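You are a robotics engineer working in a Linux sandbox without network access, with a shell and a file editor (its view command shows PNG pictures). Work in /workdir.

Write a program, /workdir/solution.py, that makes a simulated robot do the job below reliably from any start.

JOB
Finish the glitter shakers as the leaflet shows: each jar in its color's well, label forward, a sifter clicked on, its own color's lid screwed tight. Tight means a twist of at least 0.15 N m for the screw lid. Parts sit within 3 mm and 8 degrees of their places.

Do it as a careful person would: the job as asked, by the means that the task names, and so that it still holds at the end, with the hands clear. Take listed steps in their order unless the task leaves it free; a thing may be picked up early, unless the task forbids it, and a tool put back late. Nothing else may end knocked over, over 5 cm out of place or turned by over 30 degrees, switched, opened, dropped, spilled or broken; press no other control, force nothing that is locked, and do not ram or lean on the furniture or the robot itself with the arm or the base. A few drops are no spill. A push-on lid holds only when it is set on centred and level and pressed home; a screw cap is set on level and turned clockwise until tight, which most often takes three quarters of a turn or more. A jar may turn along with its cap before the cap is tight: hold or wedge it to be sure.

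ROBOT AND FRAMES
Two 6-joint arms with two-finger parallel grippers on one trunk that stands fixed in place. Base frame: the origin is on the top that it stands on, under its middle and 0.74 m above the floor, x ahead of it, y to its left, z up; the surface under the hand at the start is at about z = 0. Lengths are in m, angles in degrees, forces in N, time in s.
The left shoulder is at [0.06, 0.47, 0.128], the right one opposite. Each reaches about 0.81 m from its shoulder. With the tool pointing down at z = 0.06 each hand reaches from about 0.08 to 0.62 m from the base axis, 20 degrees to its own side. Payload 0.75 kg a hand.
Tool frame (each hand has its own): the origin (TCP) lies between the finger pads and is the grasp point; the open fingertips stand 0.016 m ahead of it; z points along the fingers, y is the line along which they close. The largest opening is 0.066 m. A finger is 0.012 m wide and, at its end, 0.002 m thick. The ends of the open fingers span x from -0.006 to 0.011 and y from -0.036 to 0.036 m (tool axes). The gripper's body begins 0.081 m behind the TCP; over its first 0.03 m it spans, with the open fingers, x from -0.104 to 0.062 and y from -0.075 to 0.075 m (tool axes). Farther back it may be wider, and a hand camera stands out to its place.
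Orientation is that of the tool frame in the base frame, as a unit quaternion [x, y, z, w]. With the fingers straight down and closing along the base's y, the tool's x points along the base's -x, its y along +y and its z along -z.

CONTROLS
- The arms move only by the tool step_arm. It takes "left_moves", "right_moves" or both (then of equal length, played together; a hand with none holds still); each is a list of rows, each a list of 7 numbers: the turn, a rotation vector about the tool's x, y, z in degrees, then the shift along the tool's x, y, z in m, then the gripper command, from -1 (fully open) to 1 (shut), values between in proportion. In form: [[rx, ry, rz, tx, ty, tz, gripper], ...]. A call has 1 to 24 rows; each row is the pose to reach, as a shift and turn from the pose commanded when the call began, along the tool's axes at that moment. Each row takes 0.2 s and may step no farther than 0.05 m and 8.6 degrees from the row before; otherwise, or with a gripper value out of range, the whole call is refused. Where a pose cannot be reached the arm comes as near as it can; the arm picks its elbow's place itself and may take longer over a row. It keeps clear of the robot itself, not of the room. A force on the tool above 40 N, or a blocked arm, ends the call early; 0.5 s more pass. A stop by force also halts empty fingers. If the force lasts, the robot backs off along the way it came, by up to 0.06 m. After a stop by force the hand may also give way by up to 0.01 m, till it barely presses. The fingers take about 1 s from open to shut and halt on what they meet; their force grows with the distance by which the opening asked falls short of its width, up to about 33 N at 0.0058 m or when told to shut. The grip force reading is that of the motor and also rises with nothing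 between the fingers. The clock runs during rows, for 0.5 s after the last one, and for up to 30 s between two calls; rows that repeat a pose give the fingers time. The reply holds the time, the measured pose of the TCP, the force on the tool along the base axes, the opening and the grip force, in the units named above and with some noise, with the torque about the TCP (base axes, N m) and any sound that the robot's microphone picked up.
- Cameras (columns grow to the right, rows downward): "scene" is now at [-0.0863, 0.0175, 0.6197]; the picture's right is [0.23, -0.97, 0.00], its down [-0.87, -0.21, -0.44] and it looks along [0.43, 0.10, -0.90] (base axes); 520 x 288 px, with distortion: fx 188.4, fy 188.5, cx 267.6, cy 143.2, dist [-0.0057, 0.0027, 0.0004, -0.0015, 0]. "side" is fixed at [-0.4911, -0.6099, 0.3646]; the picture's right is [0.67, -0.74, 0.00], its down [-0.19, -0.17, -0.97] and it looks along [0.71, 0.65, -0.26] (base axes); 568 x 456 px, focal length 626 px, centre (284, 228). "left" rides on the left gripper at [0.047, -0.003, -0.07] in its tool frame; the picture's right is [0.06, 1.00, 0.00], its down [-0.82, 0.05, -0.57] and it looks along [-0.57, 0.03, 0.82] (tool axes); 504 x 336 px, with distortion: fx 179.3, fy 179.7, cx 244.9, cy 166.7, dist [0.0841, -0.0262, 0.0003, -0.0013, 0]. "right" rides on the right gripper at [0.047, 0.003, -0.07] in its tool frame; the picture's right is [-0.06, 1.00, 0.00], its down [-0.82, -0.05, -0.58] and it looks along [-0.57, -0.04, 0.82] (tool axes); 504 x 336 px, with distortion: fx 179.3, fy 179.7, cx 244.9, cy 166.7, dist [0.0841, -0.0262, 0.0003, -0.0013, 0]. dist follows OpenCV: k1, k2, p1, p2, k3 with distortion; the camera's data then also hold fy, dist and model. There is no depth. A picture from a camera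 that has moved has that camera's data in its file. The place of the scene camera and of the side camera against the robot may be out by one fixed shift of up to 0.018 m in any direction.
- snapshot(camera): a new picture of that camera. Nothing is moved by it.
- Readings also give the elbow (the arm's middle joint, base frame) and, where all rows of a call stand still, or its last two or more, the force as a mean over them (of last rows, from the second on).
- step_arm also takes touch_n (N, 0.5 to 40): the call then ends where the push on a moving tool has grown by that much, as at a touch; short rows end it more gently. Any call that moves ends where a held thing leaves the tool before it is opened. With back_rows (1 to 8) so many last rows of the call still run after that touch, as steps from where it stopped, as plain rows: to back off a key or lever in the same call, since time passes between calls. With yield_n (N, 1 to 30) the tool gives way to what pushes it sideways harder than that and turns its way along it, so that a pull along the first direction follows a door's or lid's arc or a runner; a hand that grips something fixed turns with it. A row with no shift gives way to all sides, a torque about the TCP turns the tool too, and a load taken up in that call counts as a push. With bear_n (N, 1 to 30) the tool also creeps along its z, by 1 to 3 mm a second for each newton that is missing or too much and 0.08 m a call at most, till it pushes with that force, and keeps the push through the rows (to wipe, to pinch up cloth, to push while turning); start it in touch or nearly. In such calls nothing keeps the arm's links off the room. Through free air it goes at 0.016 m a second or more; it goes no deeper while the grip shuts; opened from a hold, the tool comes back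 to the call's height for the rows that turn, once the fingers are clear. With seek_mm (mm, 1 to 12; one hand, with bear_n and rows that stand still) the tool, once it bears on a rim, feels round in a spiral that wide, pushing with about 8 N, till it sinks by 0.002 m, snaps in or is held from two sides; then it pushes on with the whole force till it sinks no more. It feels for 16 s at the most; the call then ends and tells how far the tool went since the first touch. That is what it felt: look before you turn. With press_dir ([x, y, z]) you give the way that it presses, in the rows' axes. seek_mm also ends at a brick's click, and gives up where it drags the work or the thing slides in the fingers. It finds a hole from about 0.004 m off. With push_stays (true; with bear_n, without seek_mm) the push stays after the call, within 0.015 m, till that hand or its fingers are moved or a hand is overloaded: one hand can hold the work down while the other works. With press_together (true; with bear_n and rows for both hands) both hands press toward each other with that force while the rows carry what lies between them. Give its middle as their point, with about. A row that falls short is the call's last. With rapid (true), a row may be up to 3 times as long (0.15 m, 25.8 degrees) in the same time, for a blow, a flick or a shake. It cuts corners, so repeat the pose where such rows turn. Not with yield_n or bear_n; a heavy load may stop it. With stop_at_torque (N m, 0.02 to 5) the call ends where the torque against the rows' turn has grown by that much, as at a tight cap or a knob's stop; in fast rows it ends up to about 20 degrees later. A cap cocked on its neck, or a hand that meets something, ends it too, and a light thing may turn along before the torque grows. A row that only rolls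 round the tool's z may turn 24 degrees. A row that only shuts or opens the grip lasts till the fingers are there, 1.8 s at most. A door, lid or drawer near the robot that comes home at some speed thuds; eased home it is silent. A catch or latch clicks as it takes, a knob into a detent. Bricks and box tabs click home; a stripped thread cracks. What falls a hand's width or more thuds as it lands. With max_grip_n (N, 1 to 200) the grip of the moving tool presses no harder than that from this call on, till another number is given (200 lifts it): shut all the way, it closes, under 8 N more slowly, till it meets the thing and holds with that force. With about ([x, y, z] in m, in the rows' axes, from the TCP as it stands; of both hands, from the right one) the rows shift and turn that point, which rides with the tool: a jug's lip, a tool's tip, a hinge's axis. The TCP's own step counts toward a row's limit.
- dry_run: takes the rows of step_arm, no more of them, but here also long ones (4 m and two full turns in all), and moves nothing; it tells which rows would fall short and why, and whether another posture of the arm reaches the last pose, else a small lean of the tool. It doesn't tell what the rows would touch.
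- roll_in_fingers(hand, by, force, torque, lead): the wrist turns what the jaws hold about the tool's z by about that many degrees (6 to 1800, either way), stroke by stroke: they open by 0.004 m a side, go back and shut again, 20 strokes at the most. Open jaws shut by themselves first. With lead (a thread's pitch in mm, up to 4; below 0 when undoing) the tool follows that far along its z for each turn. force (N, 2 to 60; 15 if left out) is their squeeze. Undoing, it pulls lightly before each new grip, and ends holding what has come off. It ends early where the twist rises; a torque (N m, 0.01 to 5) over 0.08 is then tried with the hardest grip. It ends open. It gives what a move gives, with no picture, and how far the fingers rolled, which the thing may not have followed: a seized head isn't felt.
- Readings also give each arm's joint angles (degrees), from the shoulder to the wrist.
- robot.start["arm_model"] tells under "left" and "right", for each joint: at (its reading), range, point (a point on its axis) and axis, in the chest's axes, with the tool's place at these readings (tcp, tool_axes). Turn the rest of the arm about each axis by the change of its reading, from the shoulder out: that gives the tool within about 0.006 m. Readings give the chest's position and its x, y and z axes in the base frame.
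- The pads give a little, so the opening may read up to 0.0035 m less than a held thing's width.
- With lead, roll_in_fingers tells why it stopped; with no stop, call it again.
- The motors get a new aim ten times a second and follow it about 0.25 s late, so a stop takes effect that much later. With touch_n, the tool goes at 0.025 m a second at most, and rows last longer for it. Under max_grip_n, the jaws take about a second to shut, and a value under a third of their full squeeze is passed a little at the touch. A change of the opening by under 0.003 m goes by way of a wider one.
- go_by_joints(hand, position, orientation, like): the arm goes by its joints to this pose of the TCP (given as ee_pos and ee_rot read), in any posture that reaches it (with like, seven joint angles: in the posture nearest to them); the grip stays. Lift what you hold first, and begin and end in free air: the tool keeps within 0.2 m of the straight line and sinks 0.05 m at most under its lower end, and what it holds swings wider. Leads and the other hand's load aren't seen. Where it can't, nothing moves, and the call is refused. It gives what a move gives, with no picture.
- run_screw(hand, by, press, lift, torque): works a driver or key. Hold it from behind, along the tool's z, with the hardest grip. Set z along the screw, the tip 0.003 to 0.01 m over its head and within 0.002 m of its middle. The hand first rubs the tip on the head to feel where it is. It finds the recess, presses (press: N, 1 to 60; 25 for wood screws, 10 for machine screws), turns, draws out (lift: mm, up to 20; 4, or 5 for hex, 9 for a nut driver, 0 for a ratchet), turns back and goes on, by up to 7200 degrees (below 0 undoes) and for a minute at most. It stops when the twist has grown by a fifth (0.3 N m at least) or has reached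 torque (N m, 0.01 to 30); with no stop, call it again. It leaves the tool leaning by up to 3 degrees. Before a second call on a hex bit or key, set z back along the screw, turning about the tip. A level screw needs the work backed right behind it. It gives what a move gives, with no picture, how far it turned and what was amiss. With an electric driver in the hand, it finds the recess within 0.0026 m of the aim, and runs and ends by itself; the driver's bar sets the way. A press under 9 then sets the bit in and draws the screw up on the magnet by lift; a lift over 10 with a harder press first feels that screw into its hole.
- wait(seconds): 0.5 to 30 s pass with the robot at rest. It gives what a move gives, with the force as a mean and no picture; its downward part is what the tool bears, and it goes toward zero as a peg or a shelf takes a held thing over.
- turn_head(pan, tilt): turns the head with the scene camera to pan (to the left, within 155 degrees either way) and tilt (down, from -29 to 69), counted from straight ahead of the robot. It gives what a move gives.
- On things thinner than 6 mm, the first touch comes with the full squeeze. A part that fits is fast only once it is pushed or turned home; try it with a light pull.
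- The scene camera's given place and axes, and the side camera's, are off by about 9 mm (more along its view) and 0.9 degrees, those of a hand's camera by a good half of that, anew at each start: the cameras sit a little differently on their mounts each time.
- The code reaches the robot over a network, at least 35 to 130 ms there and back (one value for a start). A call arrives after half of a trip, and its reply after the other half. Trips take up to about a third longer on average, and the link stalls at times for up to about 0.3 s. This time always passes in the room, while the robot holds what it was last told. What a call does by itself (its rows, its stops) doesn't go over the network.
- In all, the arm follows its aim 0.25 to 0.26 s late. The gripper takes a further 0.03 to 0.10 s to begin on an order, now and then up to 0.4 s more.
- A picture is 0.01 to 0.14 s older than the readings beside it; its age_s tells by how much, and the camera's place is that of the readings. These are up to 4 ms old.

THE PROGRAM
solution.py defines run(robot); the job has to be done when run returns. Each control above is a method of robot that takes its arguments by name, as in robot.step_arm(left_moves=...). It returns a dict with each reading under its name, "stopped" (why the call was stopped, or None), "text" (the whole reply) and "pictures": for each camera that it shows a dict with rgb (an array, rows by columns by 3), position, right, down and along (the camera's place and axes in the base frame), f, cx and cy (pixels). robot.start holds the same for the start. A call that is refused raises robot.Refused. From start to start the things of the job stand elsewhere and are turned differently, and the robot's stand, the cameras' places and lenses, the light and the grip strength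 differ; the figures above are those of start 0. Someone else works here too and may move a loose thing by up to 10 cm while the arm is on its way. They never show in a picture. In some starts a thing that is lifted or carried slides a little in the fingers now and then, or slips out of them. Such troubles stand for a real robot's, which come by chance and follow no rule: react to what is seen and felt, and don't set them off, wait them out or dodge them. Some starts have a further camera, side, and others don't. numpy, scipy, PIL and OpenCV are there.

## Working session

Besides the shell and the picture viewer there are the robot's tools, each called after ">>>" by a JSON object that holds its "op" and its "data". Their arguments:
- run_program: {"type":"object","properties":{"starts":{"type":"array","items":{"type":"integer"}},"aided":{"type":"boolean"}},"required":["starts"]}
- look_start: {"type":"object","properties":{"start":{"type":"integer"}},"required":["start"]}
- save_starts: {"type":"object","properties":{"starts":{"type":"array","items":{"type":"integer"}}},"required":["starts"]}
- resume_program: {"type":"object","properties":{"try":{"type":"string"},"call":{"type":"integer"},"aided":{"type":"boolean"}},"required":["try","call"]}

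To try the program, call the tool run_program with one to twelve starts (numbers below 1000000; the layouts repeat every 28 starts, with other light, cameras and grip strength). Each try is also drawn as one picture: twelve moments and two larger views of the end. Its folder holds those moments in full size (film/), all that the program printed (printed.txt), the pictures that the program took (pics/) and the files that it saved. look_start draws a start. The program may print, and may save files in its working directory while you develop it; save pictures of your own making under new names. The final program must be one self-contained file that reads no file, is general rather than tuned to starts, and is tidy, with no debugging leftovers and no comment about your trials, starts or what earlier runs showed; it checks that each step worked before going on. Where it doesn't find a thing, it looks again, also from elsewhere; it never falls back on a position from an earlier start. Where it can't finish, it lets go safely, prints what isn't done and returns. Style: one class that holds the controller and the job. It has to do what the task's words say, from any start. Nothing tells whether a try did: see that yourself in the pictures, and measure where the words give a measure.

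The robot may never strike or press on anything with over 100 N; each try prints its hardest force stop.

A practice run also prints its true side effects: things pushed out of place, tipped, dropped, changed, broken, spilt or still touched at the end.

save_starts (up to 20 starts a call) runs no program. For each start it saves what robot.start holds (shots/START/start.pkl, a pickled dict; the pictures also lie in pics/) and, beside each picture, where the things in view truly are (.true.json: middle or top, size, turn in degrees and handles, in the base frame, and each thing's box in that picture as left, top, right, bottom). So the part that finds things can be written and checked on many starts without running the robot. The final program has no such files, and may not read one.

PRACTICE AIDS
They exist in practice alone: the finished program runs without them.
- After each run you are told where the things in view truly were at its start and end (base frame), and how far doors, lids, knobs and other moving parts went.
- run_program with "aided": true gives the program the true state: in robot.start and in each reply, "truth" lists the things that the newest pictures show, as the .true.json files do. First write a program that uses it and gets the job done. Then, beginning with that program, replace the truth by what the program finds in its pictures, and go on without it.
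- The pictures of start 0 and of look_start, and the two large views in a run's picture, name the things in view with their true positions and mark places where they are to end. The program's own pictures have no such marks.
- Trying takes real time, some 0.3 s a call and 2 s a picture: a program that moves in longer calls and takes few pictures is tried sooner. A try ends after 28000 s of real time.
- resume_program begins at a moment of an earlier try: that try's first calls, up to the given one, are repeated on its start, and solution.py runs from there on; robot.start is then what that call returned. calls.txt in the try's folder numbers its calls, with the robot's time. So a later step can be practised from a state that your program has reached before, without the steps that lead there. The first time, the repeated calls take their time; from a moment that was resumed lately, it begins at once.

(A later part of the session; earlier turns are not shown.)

>>> {"op": "run_program", "data": {"starts": [273,274,275,276,277,278,279], "aided": true}}

```text
start 273: the program crashed; ended at 392 s after 273 calls; force stops 0; side effects: none; picture: runs/027_start273/film.png
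truly, at the start (base frame, m): shaker caddy middle [0.2, 0.109, 0.019], turned 177.0 degrees; glitter jar middle [0.199, 0.248, 0.044], turned 119.0 degrees; glitter jar middle [0.397, 0.364, 0.044], turned 157.0 degrees; glitter jar middle [0.187, 0.567, 0.044], turned 47.0 degrees; glitter jar middle [0.25, 0.438, 0.048], turned 41.0 degrees; sifter middle [0.19, -0.222, 0.009], turned -1.0 degrees; screw lid middle [0.098, -0.17, 0.011], turned -35.0 degrees; sifter middle [0.288, -0.032, 0.005], turned 98.0 degrees; screw lid middle [0.001, -0.232, 0.011], turned 76.0 degrees; sifter middle [0.461, -0.245, 0.005], turned -52.0 degrees; screw lid middle [0.249, -0.234, 0.015], turned 80.0 degrees; sifter middle [0.357, -0.026, 0.005], turned -103.0 degrees; screw lid middle [0.16, -0.035, 0.011], turned 116.0 degrees; lid tray middle [0.265, -0.185, 0.005], turned -90.0 degrees; shaker leaflet middle [0.52, 0.1, 0.133], turned -90.0 degrees; jar tray middle [0.26, 0.385, 0.005], turned -90.0 degrees
truly, at the end (base frame, m): shaker caddy middle [0.2, 0.109, 0.019], turned 177.0 degrees; glitter jar middle [0.308, 0.102, 0.054], turned 176.0 degrees; glitter jar middle [0.397, 0.364, 0.044], turned 157.0 degrees; glitter jar middle [0.187, 0.567, 0.044], turned 47.0 degrees; glitter jar middle [0.25, 0.438, 0.048], turned 41.0 degrees; sifter middle [0.19, -0.222, 0.009], turned -1.0 degrees; screw lid middle [0.098, -0.17, 0.011], turned -35.0 degrees; sifter middle [0.288, -0.032, 0.005], turned 98.0 degrees; screw lid middle [0.001, -0.232, 0.011], turned 76.0 degrees; sifter middle [0.461, -0.245, 0.005], turned -52.0 degrees; screw lid middle [0.249, -0.234, 0.015], turned 80.0 degrees; sifter middle [0.357, -0.026, 0.005], turned -103.0 degrees; screw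 lid middle [0.16, -0.035, 0.011], turned 116.0 degrees; shaker leaflet middle [0.52, 0.1, 0.133], turned -90.0 degrees; purple sock middle [0.183, -0.74, 0.004], its own corners (two of the hem, then the upper outer ends) [[0.282, -0.633, 0.005], [0.128, -0.702, 0.005], [0.118, -0.877, 0.006], [0.175, -0.877, 0.007]], the middle of its top edge [0.201, -0.717, 0.001], 100% lying open; jar tray middle [0.26, 0.385, 0.005], turned -90.0 degrees
1 home; the jar slipped out of the fingers
Traceback (most recent call last):
  File "solution.py", line 2377, in run
    run0(robot); raise RuntimeError('end of test')
                 ^^^^^^^^^^^^^^^^^^^^^^^^^^^^^^^^^
RuntimeError: end of test

start 274: the program crashed; ended at 468 s after 326 calls; force stops 0; side effects: none; picture: runs/027_start274/film.png
truly, at the start (base frame, m): shaker caddy middle [0.282, 0.109, 0.019], turned -89.0 degrees; glitter jar middle [0.394, 0.143, 0.044], turned -53.0 degrees; glitter jar middle [0.168, 0.284, 0.044], turned 133.0 degrees; glitter jar middle [0.304, 0.426, 0.048], turned 120.0 degrees; glitter jar middle [0.068, 0.128, 0.044], turned -47.0 degrees; sifter middle [0.048, -0.152, 0.005], turned 61.0 degrees; screw lid middle [0.561, -0.178, 0.011], turned -100.0 degrees; sifter middle [0.192, 0.154, 0.005], turned 163.0 degrees; screw lid middle [0.12, -0.336, 0.011], turned 64.0 degrees; sifter middle [0.235, -0.116, 0.009], turned -66.0 degrees; screw lid middle [0.409, -0.176, 0.015], turned 78.0 degrees; sifter middle [0.376, 0.048, 0.005], turned -40.0 degrees; screw lid middle [0.15, -0.043, 0.011], turned -26.0 degrees; lid tray middle [0.315, -0.185, 0.005], turned -90.0 degrees; shaker leaflet middle [0.57, 0.1, 0.133], turned -90.0 degrees; jar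 tray middle [0.327, 0.416, 0.005], turned -81.0 degrees
truly, at the end (base frame, m): shaker caddy middle [0.282, 0.109, 0.019], turned -89.0 degrees; glitter jar middle [0.344, 0.219, 0.043], turned 1.0 degrees; glitter jar middle [0.168, 0.284, 0.044], turned 133.0 degrees; glitter jar middle [0.304, 0.426, 0.048], turned 120.0 degrees; glitter jar middle [0.068, 0.128, 0.044], turned -47.0 degrees; sifter middle [0.048, -0.152, 0.005], turned 61.0 degrees; screw lid middle [0.561, -0.178, 0.011], turned -100.0 degrees; sifter middle [0.192, 0.154, 0.005], turned 163.0 degrees; screw lid middle [0.12, -0.336, 0.011], turned 64.0 degrees; sifter middle [0.235, -0.116, 0.009], turned -66.0 degrees; screw lid middle [0.409, -0.176, 0.015], turned 78.0 degrees; sifter middle [0.376, 0.048, 0.005], turned -40.0 degrees; screw lid middle [0.15, -0.043, 0.011], turned -26.0 degrees; teal t-shirt middle [0.393, -0.421, 0.032], its own corners (two of the hem, then the upper outer ends) [[0.314, -0.425, 0.001], [0.386, -0.417, 0.001], [0.442, -0.519, 0.001], [0.338, -0.344, 0.001]], the middle of its top edge [0.477, -0.443, 0.005], 20% lying open; purple sock middle [0.233, -0.74, 0.004], its own corners (two of the hem, then the upper outer ends) [[0.332, -0.633, 0.005], [0.178, -0.702, 0.005], [0.168, -0.877, 0.006], [0.225, -0.877, 0.007]], the middle of its top edge [0.251, -0.717, 0.001], 100% lying open; lid tray middle [0.315, -0.185, 0.005], turned -90.0 degrees
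0 home; the jar slipped out of the fingers
Traceback (most recent call last):
  File "solution.py", line 2377, in run
    run0(robot); raise RuntimeError('end of test')
                 ^^^^^^^^^^^^^^^^^^^^^^^^^^^^^^^^^
RuntimeError: end of test

start 275: the program crashed; ended at 430 s after 309 calls; force stops 0; side effects: none; picture: runs/027_start275/film.png
truly, at the start (base frame, m): shaker caddy middle [0.194, 0.105, 0.019], turned 2.0 degrees; glitter jar middle [0.168, 0.379, 0.044], turned -51.0 degrees; glitter jar middle [0.278, 0.325, 0.048], turned 107.0 degrees; glitter jar middle [0.352, 0.37, 0.048], turned 13.0 degrees; glitter jar middle [0.223, 0.504, 0.044], turned -63.0 degrees; sifter middle [0.247, 0.0, 0.005], turned -84.0 degrees; screw lid middle [0.383, -0.022, 0.011], turned 135.0 degrees; sifter middle [0.361, -0.217, 0.009], turned -21.0 degrees; screw lid middle [0.433, -0.247, 0.015], turned -88.0 degrees; sifter middle [0.547, -0.255, 0.005], turned 119.0 degrees; screw lid middle [0.027, -0.178, 0.011], turned -3.0 degrees; sifter middle [0.128, -0.13, 0.005], turned -36.0 degrees; screw lid middle [0.259, -0.098, 0.011], turned 11.0 degrees; teal t-shirt middle [0.393, -0.471, 0.032], its own corners (two of the hem, then the upper outer ends) [[0.314, -0.475, 0.001], [0.386, -0.467, 0.001], [0.442, -0.569, 0.001], [0.338, -0.394, 0.001]], the middle of its top edge [0.477, -0.493, 0.005], 20% lying open; jar tray middle [0.31, 0.335, 0.005], turned -90.0 degrees; shaker leaflet middle [0.549, 0.093, 0.133], turned -90.0 degrees
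truly, at the end (base frame, m): shaker caddy middle [0.194, 0.105, 0.019], turned 2.0 degrees; glitter jar middle [0.168, 0.379, 0.044], turned -51.0 degrees; glitter jar middle [0.172, 0.169, 0.044], turned 2.0 degrees; glitter jar middle [0.352, 0.37, 0.048], turned 13.0 degrees; glitter jar middle [0.223, 0.504, 0.044], turned -63.0 degrees; sifter middle [0.247, 0.0, 0.005], turned -84.0 degrees; screw lid middle [0.383, -0.022, 0.011], turned 135.0 degrees; sifter middle [0.361, -0.217, 0.009], turned -21.0 degrees; screw lid middle [0.433, -0.247, 0.015], turned -88.0 degrees; sifter middle [0.547, -0.255, 0.005], turned 119.0 degrees; screw lid middle [0.027, -0.178, 0.011], turned -3.0 degrees; sifter middle [0.128, -0.13, 0.005], turned -36.0 degrees; screw lid middle [0.259, -0.098, 0.011], turned 11.0 degrees; teal t-shirt middle [0.393, -0.471, 0.032], its own corners (two of the hem, then the upper outer ends) [[0.314, -0.475, 0.001], [0.386, -0.467, 0.001], [0.442, -0.569, 0.001], [0.338, -0.394, 0.001]], the middle of its top edge [0.477, -0.493, 0.005], 20% lying open; lid tray middle [0.315, -0.235, 0.005], turned -90.0 degrees; purple sock middle [0.233, -0.79, 0.004], its own corners (two of the hem, then the upper outer ends) [[0.332, -0.683, 0.005], [0.178, -0.752, 0.005], [0.168, -0.927, 0.006], [0.225, -0.927, 0.007]], the middle of its top edge [0.251, -0.767, 0.001], 100% lying open
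0 home; the jar slipped out of the fingers
Traceback (most recent call last):
  File "solution.py", line 2377, in run
    run0(robot); raise RuntimeError('end of test')
                 ^^^^^^^^^^^^^^^^^^^^^^^^^^^^^^^^^
RuntimeError: end of test

start 276: the program crashed; ended at 457 s after 324 calls; force stops 0; side effects: none; picture: runs/027_start276/film.png
truly, at the start (base frame, m): shaker caddy middle [0.33, 0.1, 0.019], turned -90.0 degrees; glitter jar middle [0.461, 0.228, 0.044], turned -152.0 degrees; glitter jar middle [0.157, 0.18, 0.044], turned -82.0 degrees; glitter jar middle [0.242, 0.166, 0.044], turned 160.0 degrees; glitter jar middle [0.425, 0.323, 0.048], turned 127.0 degrees; sifter middle [0.202, 0.067, 0.005], turned -78.0 degrees; screw lid middle [0.481, -0.131, 0.015], turned -154.0 degrees; sifter middle [0.165, -0.262, 0.005], turned -41.0 degrees; screw lid middle [0.342, -0.241, 0.015], turned -85.0 degrees; sifter middle [0.443, -0.019, 0.005], turned -7.0 degrees; screw lid middle [0.11, -0.01, 0.011], turned 1.0 degrees; sifter middle [0.199, -0.09, 0.005], turned 88.0 degrees; screw lid middle [0.421, 0.09, 0.011], turned 47.0 degrees; lid tray middle [0.365, -0.185, 0.005], turned -90.0 degrees; jar tray middle [0.401, 0.377, 0.005], turned -93.0 degrees; shaker leaflet middle [0.62, 0.1, 0.133], turned -90.0 degrees
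truly, at the end (base frame, m): shaker caddy middle [0.33, 0.1, 0.019], turned -90.0 degrees; glitter jar middle [0.461, 0.228, 0.044], turned -152.0 degrees; glitter jar middle [0.266, 0.1, 0.044], turned -180.0 degrees; glitter jar middle [0.242, 0.166, 0.044], turned 160.0 degrees; glitter jar middle [0.425, 0.323, 0.048], turned 127.0 degrees; sifter middle [0.202, 0.067, 0.005], turned -78.0 degrees; screw lid middle [0.481, -0.131, 0.015], turned -154.0 degrees; sifter middle [0.165, -0.262, 0.005], turned -41.0 degrees; screw lid middle [0.342, -0.241, 0.015], turned -85.0 degrees; sifter middle [0.443, -0.019, 0.005], turned -7.0 degrees; screw lid middle [0.11, -0.01, 0.011], turned 1.0 degrees; sifter middle [0.199, -0.09, 0.005], turned 88.0 degrees; screw lid middle [0.421, 0.09, 0.011], turned 47.0 degrees; teal t-shirt middle [0.443, -0.42, 0.032], its own corners (two of the hem, then the upper outer ends) [[0.364, -0.425, 0.001], [0.436, -0.416, 0.001], [0.493, -0.519, 0.001], [0.388, -0.344, 0.001]], the middle of its top edge [0.527, -0.443, 0.005], 20% lying open; purple sock middle [0.283, -0.74, 0.004], its own corners (two of the hem, then the upper outer ends) [[0.382, -0.632, 0.005], [0.229, -0.702, 0.005], [0.218, -0.877, 0.006], [0.275, -0.877, 0.007]], the middle of its top edge [0.301, -0.717, 0.001], 100% lying open; lid tray middle [0.365, -0.185, 0.005], turned -90.0 degrees
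0 home; the jar slipped out of the fingers
Traceback (most recent call last):
  File "solution.py", line 2377, in run
    run0(robot); raise RuntimeError('end of test')
                 ^^^^^^^^^^^^^^^^^^^^^^^^^^^^^^^^^
RuntimeError: end of test

start 277: the program crashed; ended at 482 s after 323 calls; force stops 0; side effects: none; picture: runs/027_start277/film.png
truly, at the start (base frame, m): shaker caddy middle [0.33, -0.066, 0.019], turned -92.0 degrees; glitter jar middle [0.185, 0.279, 0.044], turned -52.0 degrees; glitter jar middle [0.431, 0.035, 0.044], turned 50.0 degrees; glitter jar middle [0.523, 0.35, 0.044], turned 178.0 degrees; glitter jar middle [0.224, -0.055, 0.044], turned 31.0 degrees; sifter middle [0.352, -0.287, 0.009], turned 72.0 degrees; screw lid middle [0.085, -0.231, 0.011], turned -154.0 degrees; sifter middle [0.463, -0.034, 0.005], turned 7.0 degrees; screw lid middle [0.474, -0.408, 0.015], turned 164.0 degrees; sifter middle [0.151, -0.165, 0.005], turned -10.0 degrees; screw lid middle [0.272, -0.499, 0.011], turned -71.0 degrees; sifter middle [0.125, -0.361, 0.005], turned -60.0 degrees; screw lid middle [0.468, -0.204, 0.011], turned 61.0 degrees; lid tray middle [0.365, -0.335, 0.005], turned -90.0 degrees; jar tray middle [0.363, 0.225, 0.005], turned -89.0 degrees; shaker leaflet middle [0.623, -0.091, 0.133], turned -90.0 degrees
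truly, at the end (base frame, m): shaker caddy middle [0.33, -0.066, 0.019], turned -92.0 degrees; glitter jar middle [0.39, -0.089, 0.046], turned -3.0 degrees; glitter jar middle [0.431, 0.035, 0.044], turned 50.0 degrees; glitter jar middle [0.523, 0.35, 0.044], turned 178.0 degrees; glitter jar middle [0.224, -0.055, 0.044], turned 31.0 degrees; sifter middle [0.352, -0.287, 0.009], turned 72.0 degrees; screw lid middle [0.085, -0.231, 0.011], turned -154.0 degrees; sifter middle [0.463, -0.034, 0.005], turned 7.0 degrees; screw lid middle [0.474, -0.408, 0.015], turned 164.0 degrees; sifter middle [0.151, -0.165, 0.005], turned -10.0 degrees; screw lid middle [0.272, -0.499, 0.011], turned -71.0 degrees; sifter middle [0.125, -0.361, 0.005], turned -60.0 degrees; screw lid middle [0.468, -0.204, 0.011], turned 61.0 degrees; teal t-shirt middle [0.443, -0.57, 0.032], its own corners (two of the hem, then the upper outer ends) [[0.364, -0.575, 0.001], [0.436, -0.566, 0.001], [0.493, -0.669, 0.001], [0.388, -0.494, 0.001]], the middle of its top edge [0.527, -0.593, 0.005], 20% lying open; lid tray middle [0.365, -0.335, 0.005], turned -90.0 degrees
0 home; the jar slipped out of the fingers
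Traceback (most recent call last):
  File "solution.py", line 2377, in run
    run0(robot); raise RuntimeError('end of test')
                 ^^^^^^^^^^^^^^^^^^^^^^^^^^^^^^^^^
RuntimeError: end of test

start 278: the program crashed; ended at 471 s after 320 calls; force stops 0; side effects: none; picture: runs/027_start278/film.png
truly, at the start (base frame, m): shaker caddy middle [0.331, -0.033, 0.019], turned -88.0 degrees; glitter jar middle [0.465, 0.007, 0.044], turned 38.0 degrees; glitter jar middle [0.432, 0.092, 0.044], turned -54.0 degrees; glitter jar middle [0.45, 0.229, 0.048], turned -3.0 degrees; glitter jar middle [0.096, -0.012, 0.044], turned 9.0 degrees; sifter middle [0.212, 0.043, 0.005], turned -105.0 degrees; screw lid middle [0.336, -0.282, 0.015], turned -56.0 degrees; sifter middle [0.208, -0.519, 0.005], turned 120.0 degrees; screw lid middle [0.059, -0.31, 0.011], turned 174.0 degrees; sifter middle [0.429, -0.155, 0.005], turned 147.0 degrees; screw lid middle [0.312, -0.371, 0.015], turned 111.0 degrees; sifter middle [0.257, -0.288, 0.009], turned 134.0 degrees; screw lid middle [0.089, -0.203, 0.011], turned 125.0 degrees; jar tray middle [0.377, 0.256, 0.005], turned -96.0 degrees; lid tray middle [0.365, -0.335, 0.005], turned -90.0 degrees; shaker leaflet middle [0.62, -0.05, 0.133], turned -90.0 degrees
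truly, at the end (base frame, m): shaker caddy middle [0.331, -0.033, 0.019], turned -88.0 degrees; glitter jar middle [0.465, 0.007, 0.044], turned 38.0 degrees; glitter jar middle [0.262, 0.093, 0.044], turned -88.0 degrees; glitter jar middle [0.45, 0.229, 0.048], turned -3.0 degrees; glitter jar middle [0.096, -0.012, 0.044], turned 9.0 degrees; sifter middle [0.212, 0.043, 0.005], turned -105.0 degrees; screw lid middle [0.336, -0.282, 0.015], turned -56.0 degrees; sifter middle [0.208, -0.519, 0.005], turned 120.0 degrees; screw lid middle [0.059, -0.31, 0.011], turned 174.0 degrees; sifter middle [0.429, -0.155, 0.005], turned 147.0 degrees; screw lid middle [0.312, -0.371, 0.015], turned 111.0 degrees; sifter middle [0.257, -0.288, 0.009], turned 134.0 degrees; screw lid middle [0.089, -0.203, 0.011], turned 125.0 degrees; teal t-shirt middle [0.443, -0.57, 0.032], its own corners (two of the hem, then the upper outer ends) [[0.364, -0.575, 0.001], [0.436, -0.566, 0.001], [0.493, -0.669, 0.001], [0.388, -0.494, 0.001]], the middle of its top edge [0.527, -0.593, 0.005], 20% lying open; lid tray middle [0.365, -0.335, 0.005], turned -90.0 degrees
0 home; the jar slipped out of the fingers
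Traceback (most recent call last):
  File "solution.py", line 2377, in run
    run0(robot); raise RuntimeError('end of test')
                 ^^^^^^^^^^^^^^^^^^^^^^^^^^^^^^^^^
RuntimeError: end of test

start 279: the program crashed; ended at 456 s after 320 calls; force stops 0; side effects: none; picture: runs/027_start279/film.png
truly, at the start (base frame, m): shaker caddy middle [0.318, 0.052, 0.019], turned -89.0 degrees; glitter jar middle [0.11, 0.327, 0.044], turned 46.0 degrees; glitter jar middle [0.201, 0.106, 0.044], turned -121.0 degrees; glitter jar middle [0.325, 0.28, 0.048], turned 34.0 degrees; glitter jar middle [0.479, -0.01, 0.044], turned -80.0 degrees; sifter middle [0.078, -0.241, 0.005], turned 173.0 degrees; screw lid middle [0.345, -0.201, 0.015], turned -88.0 degrees; sifter middle [0.125, -0.043, 0.005], turned 137.0 degrees; screw lid middle [0.457, -0.079, 0.011], turned 110.0 degrees; sifter middle [0.326, -0.312, 0.009], turned -113.0 degrees; screw lid middle [0.259, -0.187, 0.015], turned 31.0 degrees; sifter middle [0.105, -0.163, 0.005], turned -21.0 degrees; screw lid middle [0.654, -0.225, 0.011], turned -4.0 degrees; shaker leaflet middle [0.626, 0.036, 0.133], turned -90.0 degrees; lid tray middle [0.365, -0.235, 0.005], turned -90.0 degrees; jar tray middle [0.357, 0.346, 0.005], turned -91.0 degrees
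truly, at the end (base frame, m): shaker caddy middle [0.318, 0.052, 0.019], turned -89.0 degrees; glitter jar middle [0.11, 0.327, 0.044], turned 46.0 degrees; glitter jar middle [0.257, 0.094, 0.046], turned 91.0 degrees; glitter jar middle [0.325, 0.28, 0.048], turned 34.0 degrees; glitter jar middle [0.479, -0.01, 0.044], turned -80.0 degrees; sifter middle [0.078, -0.241, 0.005], turned 173.0 degrees; screw lid middle [0.345, -0.201, 0.015], turned -88.0 degrees; sifter middle [0.125, -0.043, 0.005], turned 137.0 degrees; screw lid middle [0.457, -0.079, 0.011], turned 110.0 degrees; sifter middle [0.326, -0.312, 0.009], turned -113.0 degrees; screw lid middle [0.259, -0.187, 0.015], turned 31.0 degrees; sifter middle [0.105, -0.163, 0.005], turned -21.0 degrees; screw lid middle [0.654, -0.225, 0.011], turned -4.0 degrees; teal t-shirt middle [0.443, -0.47, 0.032], its own corners (two of the hem, then the upper outer ends) [[0.364, -0.475, 0.001], [0.436, -0.466, 0.001], [0.493, -0.569, 0.001], [0.388, -0.394, 0.001]], the middle of its top edge [0.527, -0.493, 0.005], 20% lying open; lid tray middle [0.365, -0.235, 0.005], turned -90.0 degrees; purple sock middle [0.283, -0.79, 0.004], its own corners (two of the hem, then the upper outer ends) [[0.382, -0.682, 0.005], [0.229, -0.752, 0.005], [0.218, -0.927, 0.006], [0.275, -0.927, 0.007]], the middle of its top edge [0.301, -0.767, 0.001], 100% lying open
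0 home; the jar slipped out of the fingers
Traceback (most recent call last):
  File "solution.py", line 2377, in run
    run0(robot); raise RuntimeError('end of test')
                 ^^^^^^^^^^^^^^^^^^^^^^^^^^^^^^^^^
RuntimeError: end of test
```

```bash
cd /workdir; cp tmp/solution_026.py solution.py; for s in 273 274 275 276 277 278 279; do echo "== $s"; sed -n '/LEAN/,$p' runs/027_start$s/out.txt | grep -v "lower\|load" | cut -c1-190; done
```

```text
== 273
#163 231s LEAN jarpi 37.73174838685717 [278.75  11.34  24.02]
Trying again, as the jar slipped out of the fingers.
#167 236s TROUBLE the jar slipped out of the fingers
#168 237s   forget jarpi
#187 267s   locate cad True 0.94 [ 0.47  0.18 -0.15] z 0.0
#187 267s   locate tra True 0.99 [-0.14  0.09  0.17] z -0.0
#187 267s   locate tra True 0.99 [-0.53 -0.08  0.13] z 0.0
#187 267s   leaning 0.59 tilt 61 roll 20 [280.    87.55  54.92] ([0.276, 0.035, 0.042], 52)
#187 267s   leaning 0.53 tilt 36 roll -2 [239.84  96.46  41.01] ([0.276, 0.035, 0.042], 52)
#187 267s   leaning 0.66 tilt 102 roll 27 [165.5  110.59  59.64] ([0.276, 0.035, 0.042], 52)
#187 267s   leaning 0.60 tilt 30 roll -13 [ 72.98 127.86  79.42] ([0.276, 0.035, 0.042], 52)
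#187 267s   leaning 1.55 tilt 53 roll 1 [276.95  33.89  42.05] ([0.276, 0.035, 0.042], 52)
#187 267s   stock 4 jargr(192,567) jarpu(254,437) jarwh(401,361) sif(188,-223) lidgr(247,-236) sif(460,-249) sif(357,-28) sif(288,-34) lidwh(-1,-231) lidpu(159,-36) lidpi(97,-170) jarpi@1(27
#187 267s   truth [('jar', [0.276, 0.035, 0.042], 52)]
#187 267s TAKE jarpi@1 left for 0 gap 58 h 54.0 pitch 35 [274.78  -0.77  15.57]
#191 303s   locate jarpi@1 True 0.72 [-0.26 -0.37  0.18] z 15.8
#205 318s   shut True 40.1 gf 25
#206 318s DELIVER 0
#206 318s STAND jarpi [345. 210.   0.]
#218 331s LABEL jarpi [0. 0. 0. 0.]
#222 338s   locate jarpi True 0.79 [ 0.45 -0.21  0.58] z 0.6
#222 338s   label [ 0.    0.    0.45 -0.39]
#222 338s TAKE jarpi left for 0 gap 58 h 54.0 pitch 0 [345.45 209.79   0.58]
#226 343s   locate jarpi True 0.79 [-0.42 -0.01  0.76] z 1.3
#234 351s   shut True 40.1 gf 25
#235 352s DELIVER 0
#238 357s   locate cad True 0.92 [-0.09 -0.17  0.02] z 0.0
== 274
#163 234s LEAN jarpi 43.37807945045318 [370.83 219.12  17.03]
Trying again, as the jar slipped out of the fingers.
#167 238s TROUBLE the jar slipped out of the fingers
#168 240s   forget jarpi
#187 268s   locate cad True 0.94 [ 0.1   0.08 -0.24] z 0.1
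#187 268s   locate tra True 0.92 [-0.47  0.6   0.14] z -0.0
#187 268s   locate tra True 0.99 [-0.88 -0.84  0.29] z -0.0
#187 268s   leaning 0.84 tilt 63 roll -1 [306.3  216.01  42.88] ([0.344, 0.219, 0.043], 47)
#187 268s   leaning 0.76 tilt 79 roll -43 [287.25 147.47  65.23] ([0.344, 0.219, 0.043], 47)
#187 268s   leaning 0.84 tilt 33 roll -9 [309.73  39.6   40.78] ([0.344, 0.219, 0.043], 47)
#187 268s   leaning 0.61 tilt 126 roll -41 [295.61  26.08  83.53] ([0.344, 0.219, 0.043], 47)
#187 268s   leaning 0.79 tilt 34 roll 7 [311.4   10.86  42.88] ([0.344, 0.219, 0.043], 47)
#187 268s   leaning 0.41 tilt 135 roll -5 [183.19  17.9   64.5 ] ([0.068, 0.128, 0.044], 0)
#187 268s   leaning 0.54 tilt 25 roll -14 [236.11  92.76  77.05] ([0.344, 0.219, 0.043], 47)
#187 268s   stock 4 jargr(306,425) sif(235,-118) lidgr(409,-179) jarpu(63,126) lidwh(120,-339) jarwh(167,284) sif(191,152) sif(376,46) sif(48,-154) lidpu(150,-45) lidpi(561,-181)
#187 268s   truth [('jar', [0.344, 0.219, 0.043], 47)]
#326 468s   locate cad True 0.93 [-0.02 -0.03 -0.06] z -0.0
#326 468s   locate tra True 0.98 [ 0.58 -0.25 -0.01] z -0.0
#326 468s   locate tra True 0.99 [ 1.19  1.34 -0.02] z -0.0
#326 468s   leaning 0.60 tilt 57 roll -16 [282.61 228.71  41.55] ([0.344, 0.219, 0.043], 47)
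#326 468s   leaning 0.43 tilt 129 roll 30 [290.07 160.04  44.98] ([0.344, 0.219, 0.043], 47)
#326 468s   leaning 0.52 tilt 40 roll 38 [282.95  38.88  56.93] ([0.344, 0.219, 0.043], 47)
#326 468s   leaning 0.54 tilt 52 roll -31 [270.86   0.69  45.02] ([0.344, 0.219, 0.043], 47)
#326 468s   leaning 0.93 tilt 31 roll -43 [ 545.66 -203.44   59.79] ([0.344, 0.219, 0.043], 47)
#326 468s   leaning 0.72 tilt 116 roll 3 [ 492.8  -181.62   41.38] ([0.344, 0.219, 0.043], 47)
#326 468s   leaning 0.49 tilt 26 roll 45 [192.96 264.92  51.64] ([0.168, 0.284, 0.044], 0)
#326 468s   stock 37 jargr(305,425) sif(235,-118) lidgr(409,-178) jarpu(68,127) lidwh(119,-339) jarwh(169,284) sif(192,153) sif(377,46) sif(48,-154) lidpu(150,-44) lidpi(562,-181)
#326 468s   truth [('jar', [0.344, 0.219, 0.043], 47)]
== 275
#155 214s LEAN jarwh 45.073388888820084 [169.91 195.31  17.51]
Trying again, as the jar slipped out of the fingers.
#159 218s TROUBLE the jar slipped out of the fingers
#160 220s   forget jarwh
#179 246s   locate cad True 0.91 [0.1  0.23 0.18] z -0.0
#179 246s   locate tra True 0.99 [-0.3  -0.06  0.18] z 0.0
#179 246s   leaning 0.78 tilt 35 roll -11 [ 79.79 122.02  80.68] ([0.172, 0.169, 0.044], 47)
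#179 246s   leaning 0.64 tilt 132 roll -20 [163.41 112.82  44.26] ([0.172, 0.169, 0.044], 47)
#179 246s   leaning 0.67 tilt 124 roll 18 [228.39 115.76  42.28] ([0.172, 0.169, 0.044], 47)
#179 246s   leaning 0.68 tilt 34 roll -0 [291.65 109.74  63.71] ([0.172, 0.169, 0.044], 47)
#179 246s   leaning 0.49 tilt 116 roll -33 [388.37   2.6   29.64] ([0.172, 0.169, 0.044], 47)
#179 246s   leaning 0.58 tilt 120 roll 23 [242.95 -73.66  34.64] ([0.172, 0.169, 0.044], 47)
#179 246s   leaning 0.66 tilt 115 roll -20 [268.94 -71.07  32.52] ([0.172, 0.169, 0.044], 47)
#179 246s   stock 4 jarpi(167,380) jargr(353,372) jarpu(221,503) sif(361,-219) lidwh(433,-249) sif(247,-2) sif(548,-257) sif(128,-131) lidpu(259,-100) lidpi(383,-24) lidgr(26,-180)
#179 246s   truth [('jar', [0.172, 0.169, 0.044], 47)]
#309 430s   locate cad True 0.90 [ 0.39 -0.26 -0.01] z -0.0
#309 430s   locate tra True 0.98 [-0.31 -0.03 -0.24] z 0.0
#309 430s   locate tra True 0.99 [ 0.69  0.53 -0.02] z -0.0
#309 430s   leaning 0.89 tilt 108 roll 27 [ 87.26 113.07  45.28] ([0.172, 0.169, 0.044], 47)
#309 430s   leaning 0.63 tilt 38 roll 38 [135.3  104.51  45.62] ([0.172, 0.169, 0.044], 47)
#309 430s   leaning 0.64 tilt 126 roll 42 [245.52 116.56  56.98] ([0.172, 0.169, 0.044], 47)
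#309 430s   leaning 0.74 tilt 122 roll 14 [302.12 119.56  45.7 ] ([0.172, 0.169, 0.044], 47)
#309 430s   leaning 0.58 tilt 105 roll 38 [ 93.78 116.72  42.59] ([0.172, 0.169, 0.044], 47)
#309 430s   leaning 0.73 tilt 112 roll 17 [ 89.59 115.25  43.62] ([0.172, 0.169, 0.044], 47)
#309 430s   leaning 0.68 tilt 33 roll 37 [131.28 104.13  41.94] ([0.172, 0.169, 0.044], 47)
#309 430s   stock 36 jarpi(166,378) jargr(351,369) jarpu(221,503) sif(361,-220) lidwh(433,-250) sif(247,-2) sif(548,-257) sif(128,-133) lidpu(259,-101) lidpi(384,-25) lidgr(26,-181)
#309 430s   truth [('jar', [0.172, 0.169, 0.044], 47)]
== 276
#169 240s LEAN jarwh 47.086164149828186 [232.37 101.65  18.68]
Trying again, as the jar slipped out of the fingers.
#173 245s TROUBLE the jar slipped out of the fingers
#174 246s   forget jarwh
#191 268s   locate cad True 0.87 [-0.34  0.48 -0.13] z 0.0
#191 268s   locate tra True 0.98 [0.06 0.05 0.04] z -0.0
#191 268s   locate tra True 0.99 [0.17 0.24 0.28] z 0.0
#191 268s   leaning 0.74 tilt 72 roll -40 [331.27 183.68  48.37] ([0.242, 0.166, 0.044], 0)
#191 268s   leaning 0.79 tilt 59 roll -0 [327.17 132.89  45.16] ([0.266, 0.1, 0.044], 46)
#191 268s   leaning 0.69 tilt 42 roll -8 [329.71  51.41  74.46] ([0.266, 0.1, 0.044], 46)
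#191 268s   leaning 0.65 tilt 95 roll -37 [324.61  17.73  73.03] ([0.266, 0.1, 0.044], 46)
#191 268s   leaning 0.46 tilt 33 roll 34 [435.86  86.74  59.56] ([0.461, 0.228, 0.044], 0)
#191 268s   leaning 0.77 tilt 35 roll -2 [128.68  49.76  69.44] ([0.266, 0.1, 0.044], 46)
#191 268s   leaning 0.74 tilt 134 roll 22 [443.45 -73.19  75.23] ([0.266, 0.1, 0.044], 46)
#191 268s   stock 4 jarpu(425,328) jarpi(462,231) lidwh(342,-241) jargr(240,168) sif(200,67) sif(198,-90) sif(443,-19) sif(165,-262) lidgr(109,-10) lidpu(420,91) lidpi(481,-131)
#191 268s   truth [('jar', [0.266, 0.1, 0.044], 46)]
#324 457s   locate cad True 0.92 [-0.16 -0.26 -0.  ] z 0.0
#324 457s   locate tra True 0.98 [ 0.02 -0.35 -0.  ] z -0.0
#324 457s   locate tra True 0.97 [-0.44  0.4  -0.03] z -0.0
#324 457s   leaning 0.70 tilt 66 roll 2 [330.56 213.65  50.43] ([0.242, 0.166, 0.044], 0)
#324 457s   leaning 0.71 tilt 50 roll 0 [330.12 115.25  57.29] ([0.266, 0.1, 0.044], 46)
#324 457s   leaning 0.53 tilt 86 roll -37 [308.53  30.21  55.77] ([0.266, 0.1, 0.044], 46)
#324 457s   leaning 0.77 tilt 118 roll 34 [330.14  -9.54  45.64] ([0.266, 0.1, 0.044], 46)
#324 457s   leaning 0.51 tilt 108 roll 2 [ 473.85 -164.25   38.27] ([0.266, 0.1, 0.044], 46)
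#324 457s   leaning 0.64 tilt 122 roll 9 [397.41 233.89  15.07] ([0.461, 0.228, 0.044], 0)
#324 457s   leaning 0.68 tilt 118 roll -12 [312.23  41.84  47.66] ([0.266, 0.1, 0.044], 46)
#324 457s   stock 37 jarpu(424,325) jarpi(461,230) lidwh(342,-241) jargr(241,168) sif(201,67) sif(198,-90) sif(443,-18) sif(165,-262) lidgr(109,-10) lidpu(420,91) lidpi(481,-130)
#324 457s   truth [('jar', [0.266, 0.1, 0.044], 46)]
== 277
#166 241s LEAN jarpi 37.020398514782485 [414.07 -87.97  17.6 ]
Trying again, as the jar slipped out of the fingers.
#170 246s TROUBLE the jar slipped out of the fingers
#171 248s   forget jarpi
#191 287s   locate cad True 0.86 [-0.06 -0.11 -0.32] z 0.0
#191 287s   locate tra True 0.97 [0.05 0.07 0.27] z 0.0
#191 287s   locate tra False None [0. 0. 0.] z -0.1
#191 287s   leaning 0.65 tilt 105 roll -37 [344.53  35.7   43.95] ([0.431, 0.035, 0.044], 0)
#191 287s   leaning 0.66 tilt 40 roll -42 [344.22   9.92  48.35] ([0.431, 0.035, 0.044], 0)
#191 287s   leaning 0.57 tilt 22 roll 27 [348.21 -79.68  52.94] ([0.39, -0.089, 0.046], 37)
#191 287s   leaning 0.59 tilt 145 roll -39 [ 333.12 -163.92   68.15] ([0.39, -0.089, 0.046], 37)
#191 287s   leaning 0.93 tilt 117 roll 9 [ 265.33 -252.05   18.94] ([0.224, -0.055, 0.044], 0)
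#191 287s   leaning 0.83 tilt 118 roll 39 [ 364.33 -276.54   25.15] ([0.39, -0.089, 0.046], 37)
#191 287s   leaning 0.56 tilt 97 roll 41 [249.85 -67.16  36.39] ([0.224, -0.055, 0.044], 0)
#191 287s   stock 4 jarpu(221,-53) lidwh(474,-409) sif(352,-287) jargr(522,353) sif(124,-362) jarwh(431,37) sif(150,-166) lidpu(469,-204) lidpi(84,-232) lidgr(272,-500) sif(462,-33)
#191 287s   truth [('jar', [0.39, -0.089, 0.046], 37)]
#323 482s   locate cad True 0.96 [-0.01 -0.03  0.01] z 0.0
#323 482s   locate tra True 0.97 [-0.07  0.3  -0.01] z -0.0
#323 482s   locate tra True 0.99 [-0.14 -0.47  0.14] z 0.0
#323 482s   leaning 0.78 tilt 129 roll 39 [319.48  55.97  45.18] ([0.431, 0.035, 0.044], 0)
#323 482s   leaning 0.62 tilt 49 roll 44 [315.32   1.76  49.56] ([0.224, -0.055, 0.044], 0)
#323 482s   leaning 0.52 tilt 33 roll -8 [355.72 -88.87  68.55] ([0.39, -0.089, 0.046], 37)
#323 482s   leaning 0.64 tilt 120 roll 43 [ 325.92 -187.79   52.88] ([0.39, -0.089, 0.046], 37)
#323 482s   leaning 0.70 tilt 27 roll -6 [ 288.65 -509.85   47.09] ([0.39, -0.089, 0.046], 37)
#323 482s   leaning 0.43 tilt 39 roll -14 [297.61  -7.93  57.32] ([0.224, -0.055, 0.044], 0)
#323 482s   leaning 0.47 tilt 112 roll -31 [310.53 -58.62  54.11] ([0.39, -0.089, 0.046], 37)
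#323 482s   stock 37 jarpu(223,-54) lidwh(474,-409) sif(352,-287) jargr(522,353) sif(125,-362) jarwh(431,36) sif(151,-166) lidpu(469,-204) lidpi(84,-231) lidgr(272,-500) sif(463,-33)
#323 482s   truth [('jar', [0.39, -0.089, 0.046], 37)]
== 278
#162 239s LEAN jarwh 44.316326688372385 [235.3   93.49  17.11]
Trying again, as the jar slipped out of the fingers.
#166 244s TROUBLE the jar slipped out of the fingers
#167 246s   forget jarwh
#185 273s   locate cad True 0.89 [ 0.08  0.48 -0.12] z 0.0
#185 273s   locate tra True 0.99 [-0.63  0.05 -0.12] z 0.0
#185 273s   leaning 0.76 tilt 61 roll -4 [303.23  95.57  44.77] ([0.262, 0.093, 0.044], 47)
#185 273s   leaning 0.66 tilt 122 roll 38 [315.14 -27.27  57.49] ([0.262, 0.093, 0.044], 47)
#185 273s   leaning 0.68 tilt 28 roll 6 [309.15 -89.16  46.06] ([0.465, 0.007, 0.044], 0)
#185 273s   leaning 0.66 tilt 132 roll 39 [ 322.85 -111.59   43.53] ([0.465, 0.007, 0.044], 0)
#185 273s   leaning 0.71 tilt 72 roll -11 [310.24 -55.02  66.56] ([0.262, 0.093, 0.044], 47)
#185 273s   leaning 0.69 tilt 120 roll -6 [ 312.89 -102.34   62.42] ([0.465, 0.007, 0.044], 0)
#185 273s   leaning 0.60 tilt 27 roll 44 [314.84 -96.32  59.72] ([0.465, 0.007, 0.044], 0)
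#185 273s   stock 4 jargr(451,234) jarpu(97,-11) jarpi(469,10) lidpi(341,-280) sif(262,-287) sif(213,45) lidgr(318,-370) lidwh(64,-311) sif(433,-152) sif(215,-518) lidpu(93,-203)
#185 273s   truth [('jar', [0.262, 0.093, 0.044], 47)]
#320 470s   locate cad True 0.94 [-0.29 -0.06  0.04] z 0.0
#320 470s   locate tra True 0.99 [ 0.43 -0.21  0.17] z -0.0
#320 470s   locate tra True 0.99 [ 0.46 -0.21  0.01] z 0.0
#320 470s   leaning 0.58 tilt 53 roll 35 [326.35 110.53  47.41] ([0.262, 0.093, 0.044], 47)
#320 470s   leaning 0.60 tilt 75 roll 35 [329.93  18.66  50.26] ([0.262, 0.093, 0.044], 47)
#320 470s   leaning 0.49 tilt 52 roll 18 [322.77 -31.31  62.19] ([0.262, 0.093, 0.044], 47)
#320 470s   leaning 0.54 tilt 53 roll 1 [ 341.38 -114.49   50.41] ([0.465, 0.007, 0.044], 0)
#320 470s   leaning 0.54 tilt 93 roll -8 [125.86 422.91  31.15] ([0.262, 0.093, 0.044], 47)
#320 470s   leaning 0.57 tilt 51 roll -2 [ 335.69 -107.13   46.36] ([0.465, 0.007, 0.044], 0)
#320 470s   leaning 0.67 tilt 36 roll -10 [343.25  -6.98  85.31] ([0.465, 0.007, 0.044], 0)
#320 470s   stock 37 jargr(451,234) jarpu(98,-10) jarpi(468,11) lidpi(341,-280) sif(262,-287) sif(213,45) lidgr(318,-370) lidwh(64,-311) sif(433,-152) sif(215,-519) lidpu(93,-203)
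#320 470s   truth [('jar', [0.262, 0.093, 0.044], 47)]
== 279
#166 237s LEAN jarwh 38.79342659890662 [227.8   94.87  15.9 ]
Trying again, as the jar slipped out of the fingers.
#170 241s TROUBLE the jar slipped out of the fingers
#171 243s   forget jarwh
#187 263s   locate cad True 0.87 [0.26 0.05 0.07] z -0.0
#187 263s   locate tra False None [0. 0. 0.] z 0.1
#187 263s   locate tra True 0.99 [0.08 0.16 0.08] z 0.0
#187 263s   leaning 0.84 tilt 52 roll -4 [314.77 158.7   52.58] ([0.257, 0.094, 0.046], 38)
#187 263s   leaning 0.80 tilt 65 roll 1 [287.92  93.79  41.84] ([0.257, 0.094, 0.046], 38)
#187 263s   leaning 0.81 tilt 28 roll -26 [315.67  -7.5   40.89] ([0.257, 0.094, 0.046], 38)
#187 263s   leaning 0.86 tilt 43 roll -45 [296.93 -40.79  48.18] ([0.257, 0.094, 0.046], 38)
#187 263s   leaning 0.99 tilt 39 roll 34 [294.16 -19.74  42.89] ([0.257, 0.094, 0.046], 38)
#187 263s   leaning 0.69 tilt 125 roll 1 [422.38 -31.62  59.13] ([0.479, -0.01, 0.044], 0)
#187 263s   leaning 0.77 tilt 40 roll -1 [393.55 -29.25  33.55] ([0.479, -0.01, 0.044], 0)
#187 263s   stock 4 jargr(323,287) jarpi(103,329) jarpu(479,-6) lidpi(346,-198) sif(329,-310) lidgr(260,-184) lidwh(458,-75) sif(125,-43) lidpu(657,-219) sif(80,-242) sif(106,-163)
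#187 263s   truth [('jar', [0.257, 0.094, 0.046], 38)]
#320 456s   locate cad True 0.87 [-0.38  0.45  0.02] z 0.0
#320 456s   locate tra True 1.00 [-0.15  0.14 -0.14] z 0.0
#320 456s   locate tra True 0.99 [-0.4  -0.13 -0.03] z -0.0
#320 456s   leaning 0.55 tilt 54 roll -13 [311.14 168.47  49.7 ] ([0.257, 0.094, 0.046], 38)
#320 456s   leaning 0.45 tilt 53 roll 11 [319.69 114.09  50.  ] ([0.257, 0.094, 0.046], 38)
#320 456s   leaning 0.73 tilt 35 roll 3 [356.   -15.76  75.67] ([0.479, -0.01, 0.044], 0)
#320 456s   leaning 0.50 tilt 46 roll 30 [316.21  -9.04  52.54] ([0.257, 0.094, 0.046], 38)
#320 456s   leaning 0.43 tilt 123 roll -9 [397.93 -29.59  72.97] ([0.479, -0.01, 0.044], 0)
#320 456s   leaning 0.58 tilt 42 roll -41 [299.52  -4.26  44.16] ([0.257, 0.094, 0.046], 38)
#320 456s   leaning 0.73 tilt 65 roll -6 [ 617.25 -244.18   65.76] ([0.479, -0.01, 0.044], 0)
#320 456s   stock 37 jargr(321,284) jarpi(105,328) jarpu(479,-4) lidpi(346,-198) sif(328,-310) lidgr(260,-185) lidwh(457,-75) sif(125,-43) lidpu(656,-218) sif(80,-241) sif(106,-163)
#320 456s   truth [('jar', [0.257, 0.094, 0.046], 38)]
```

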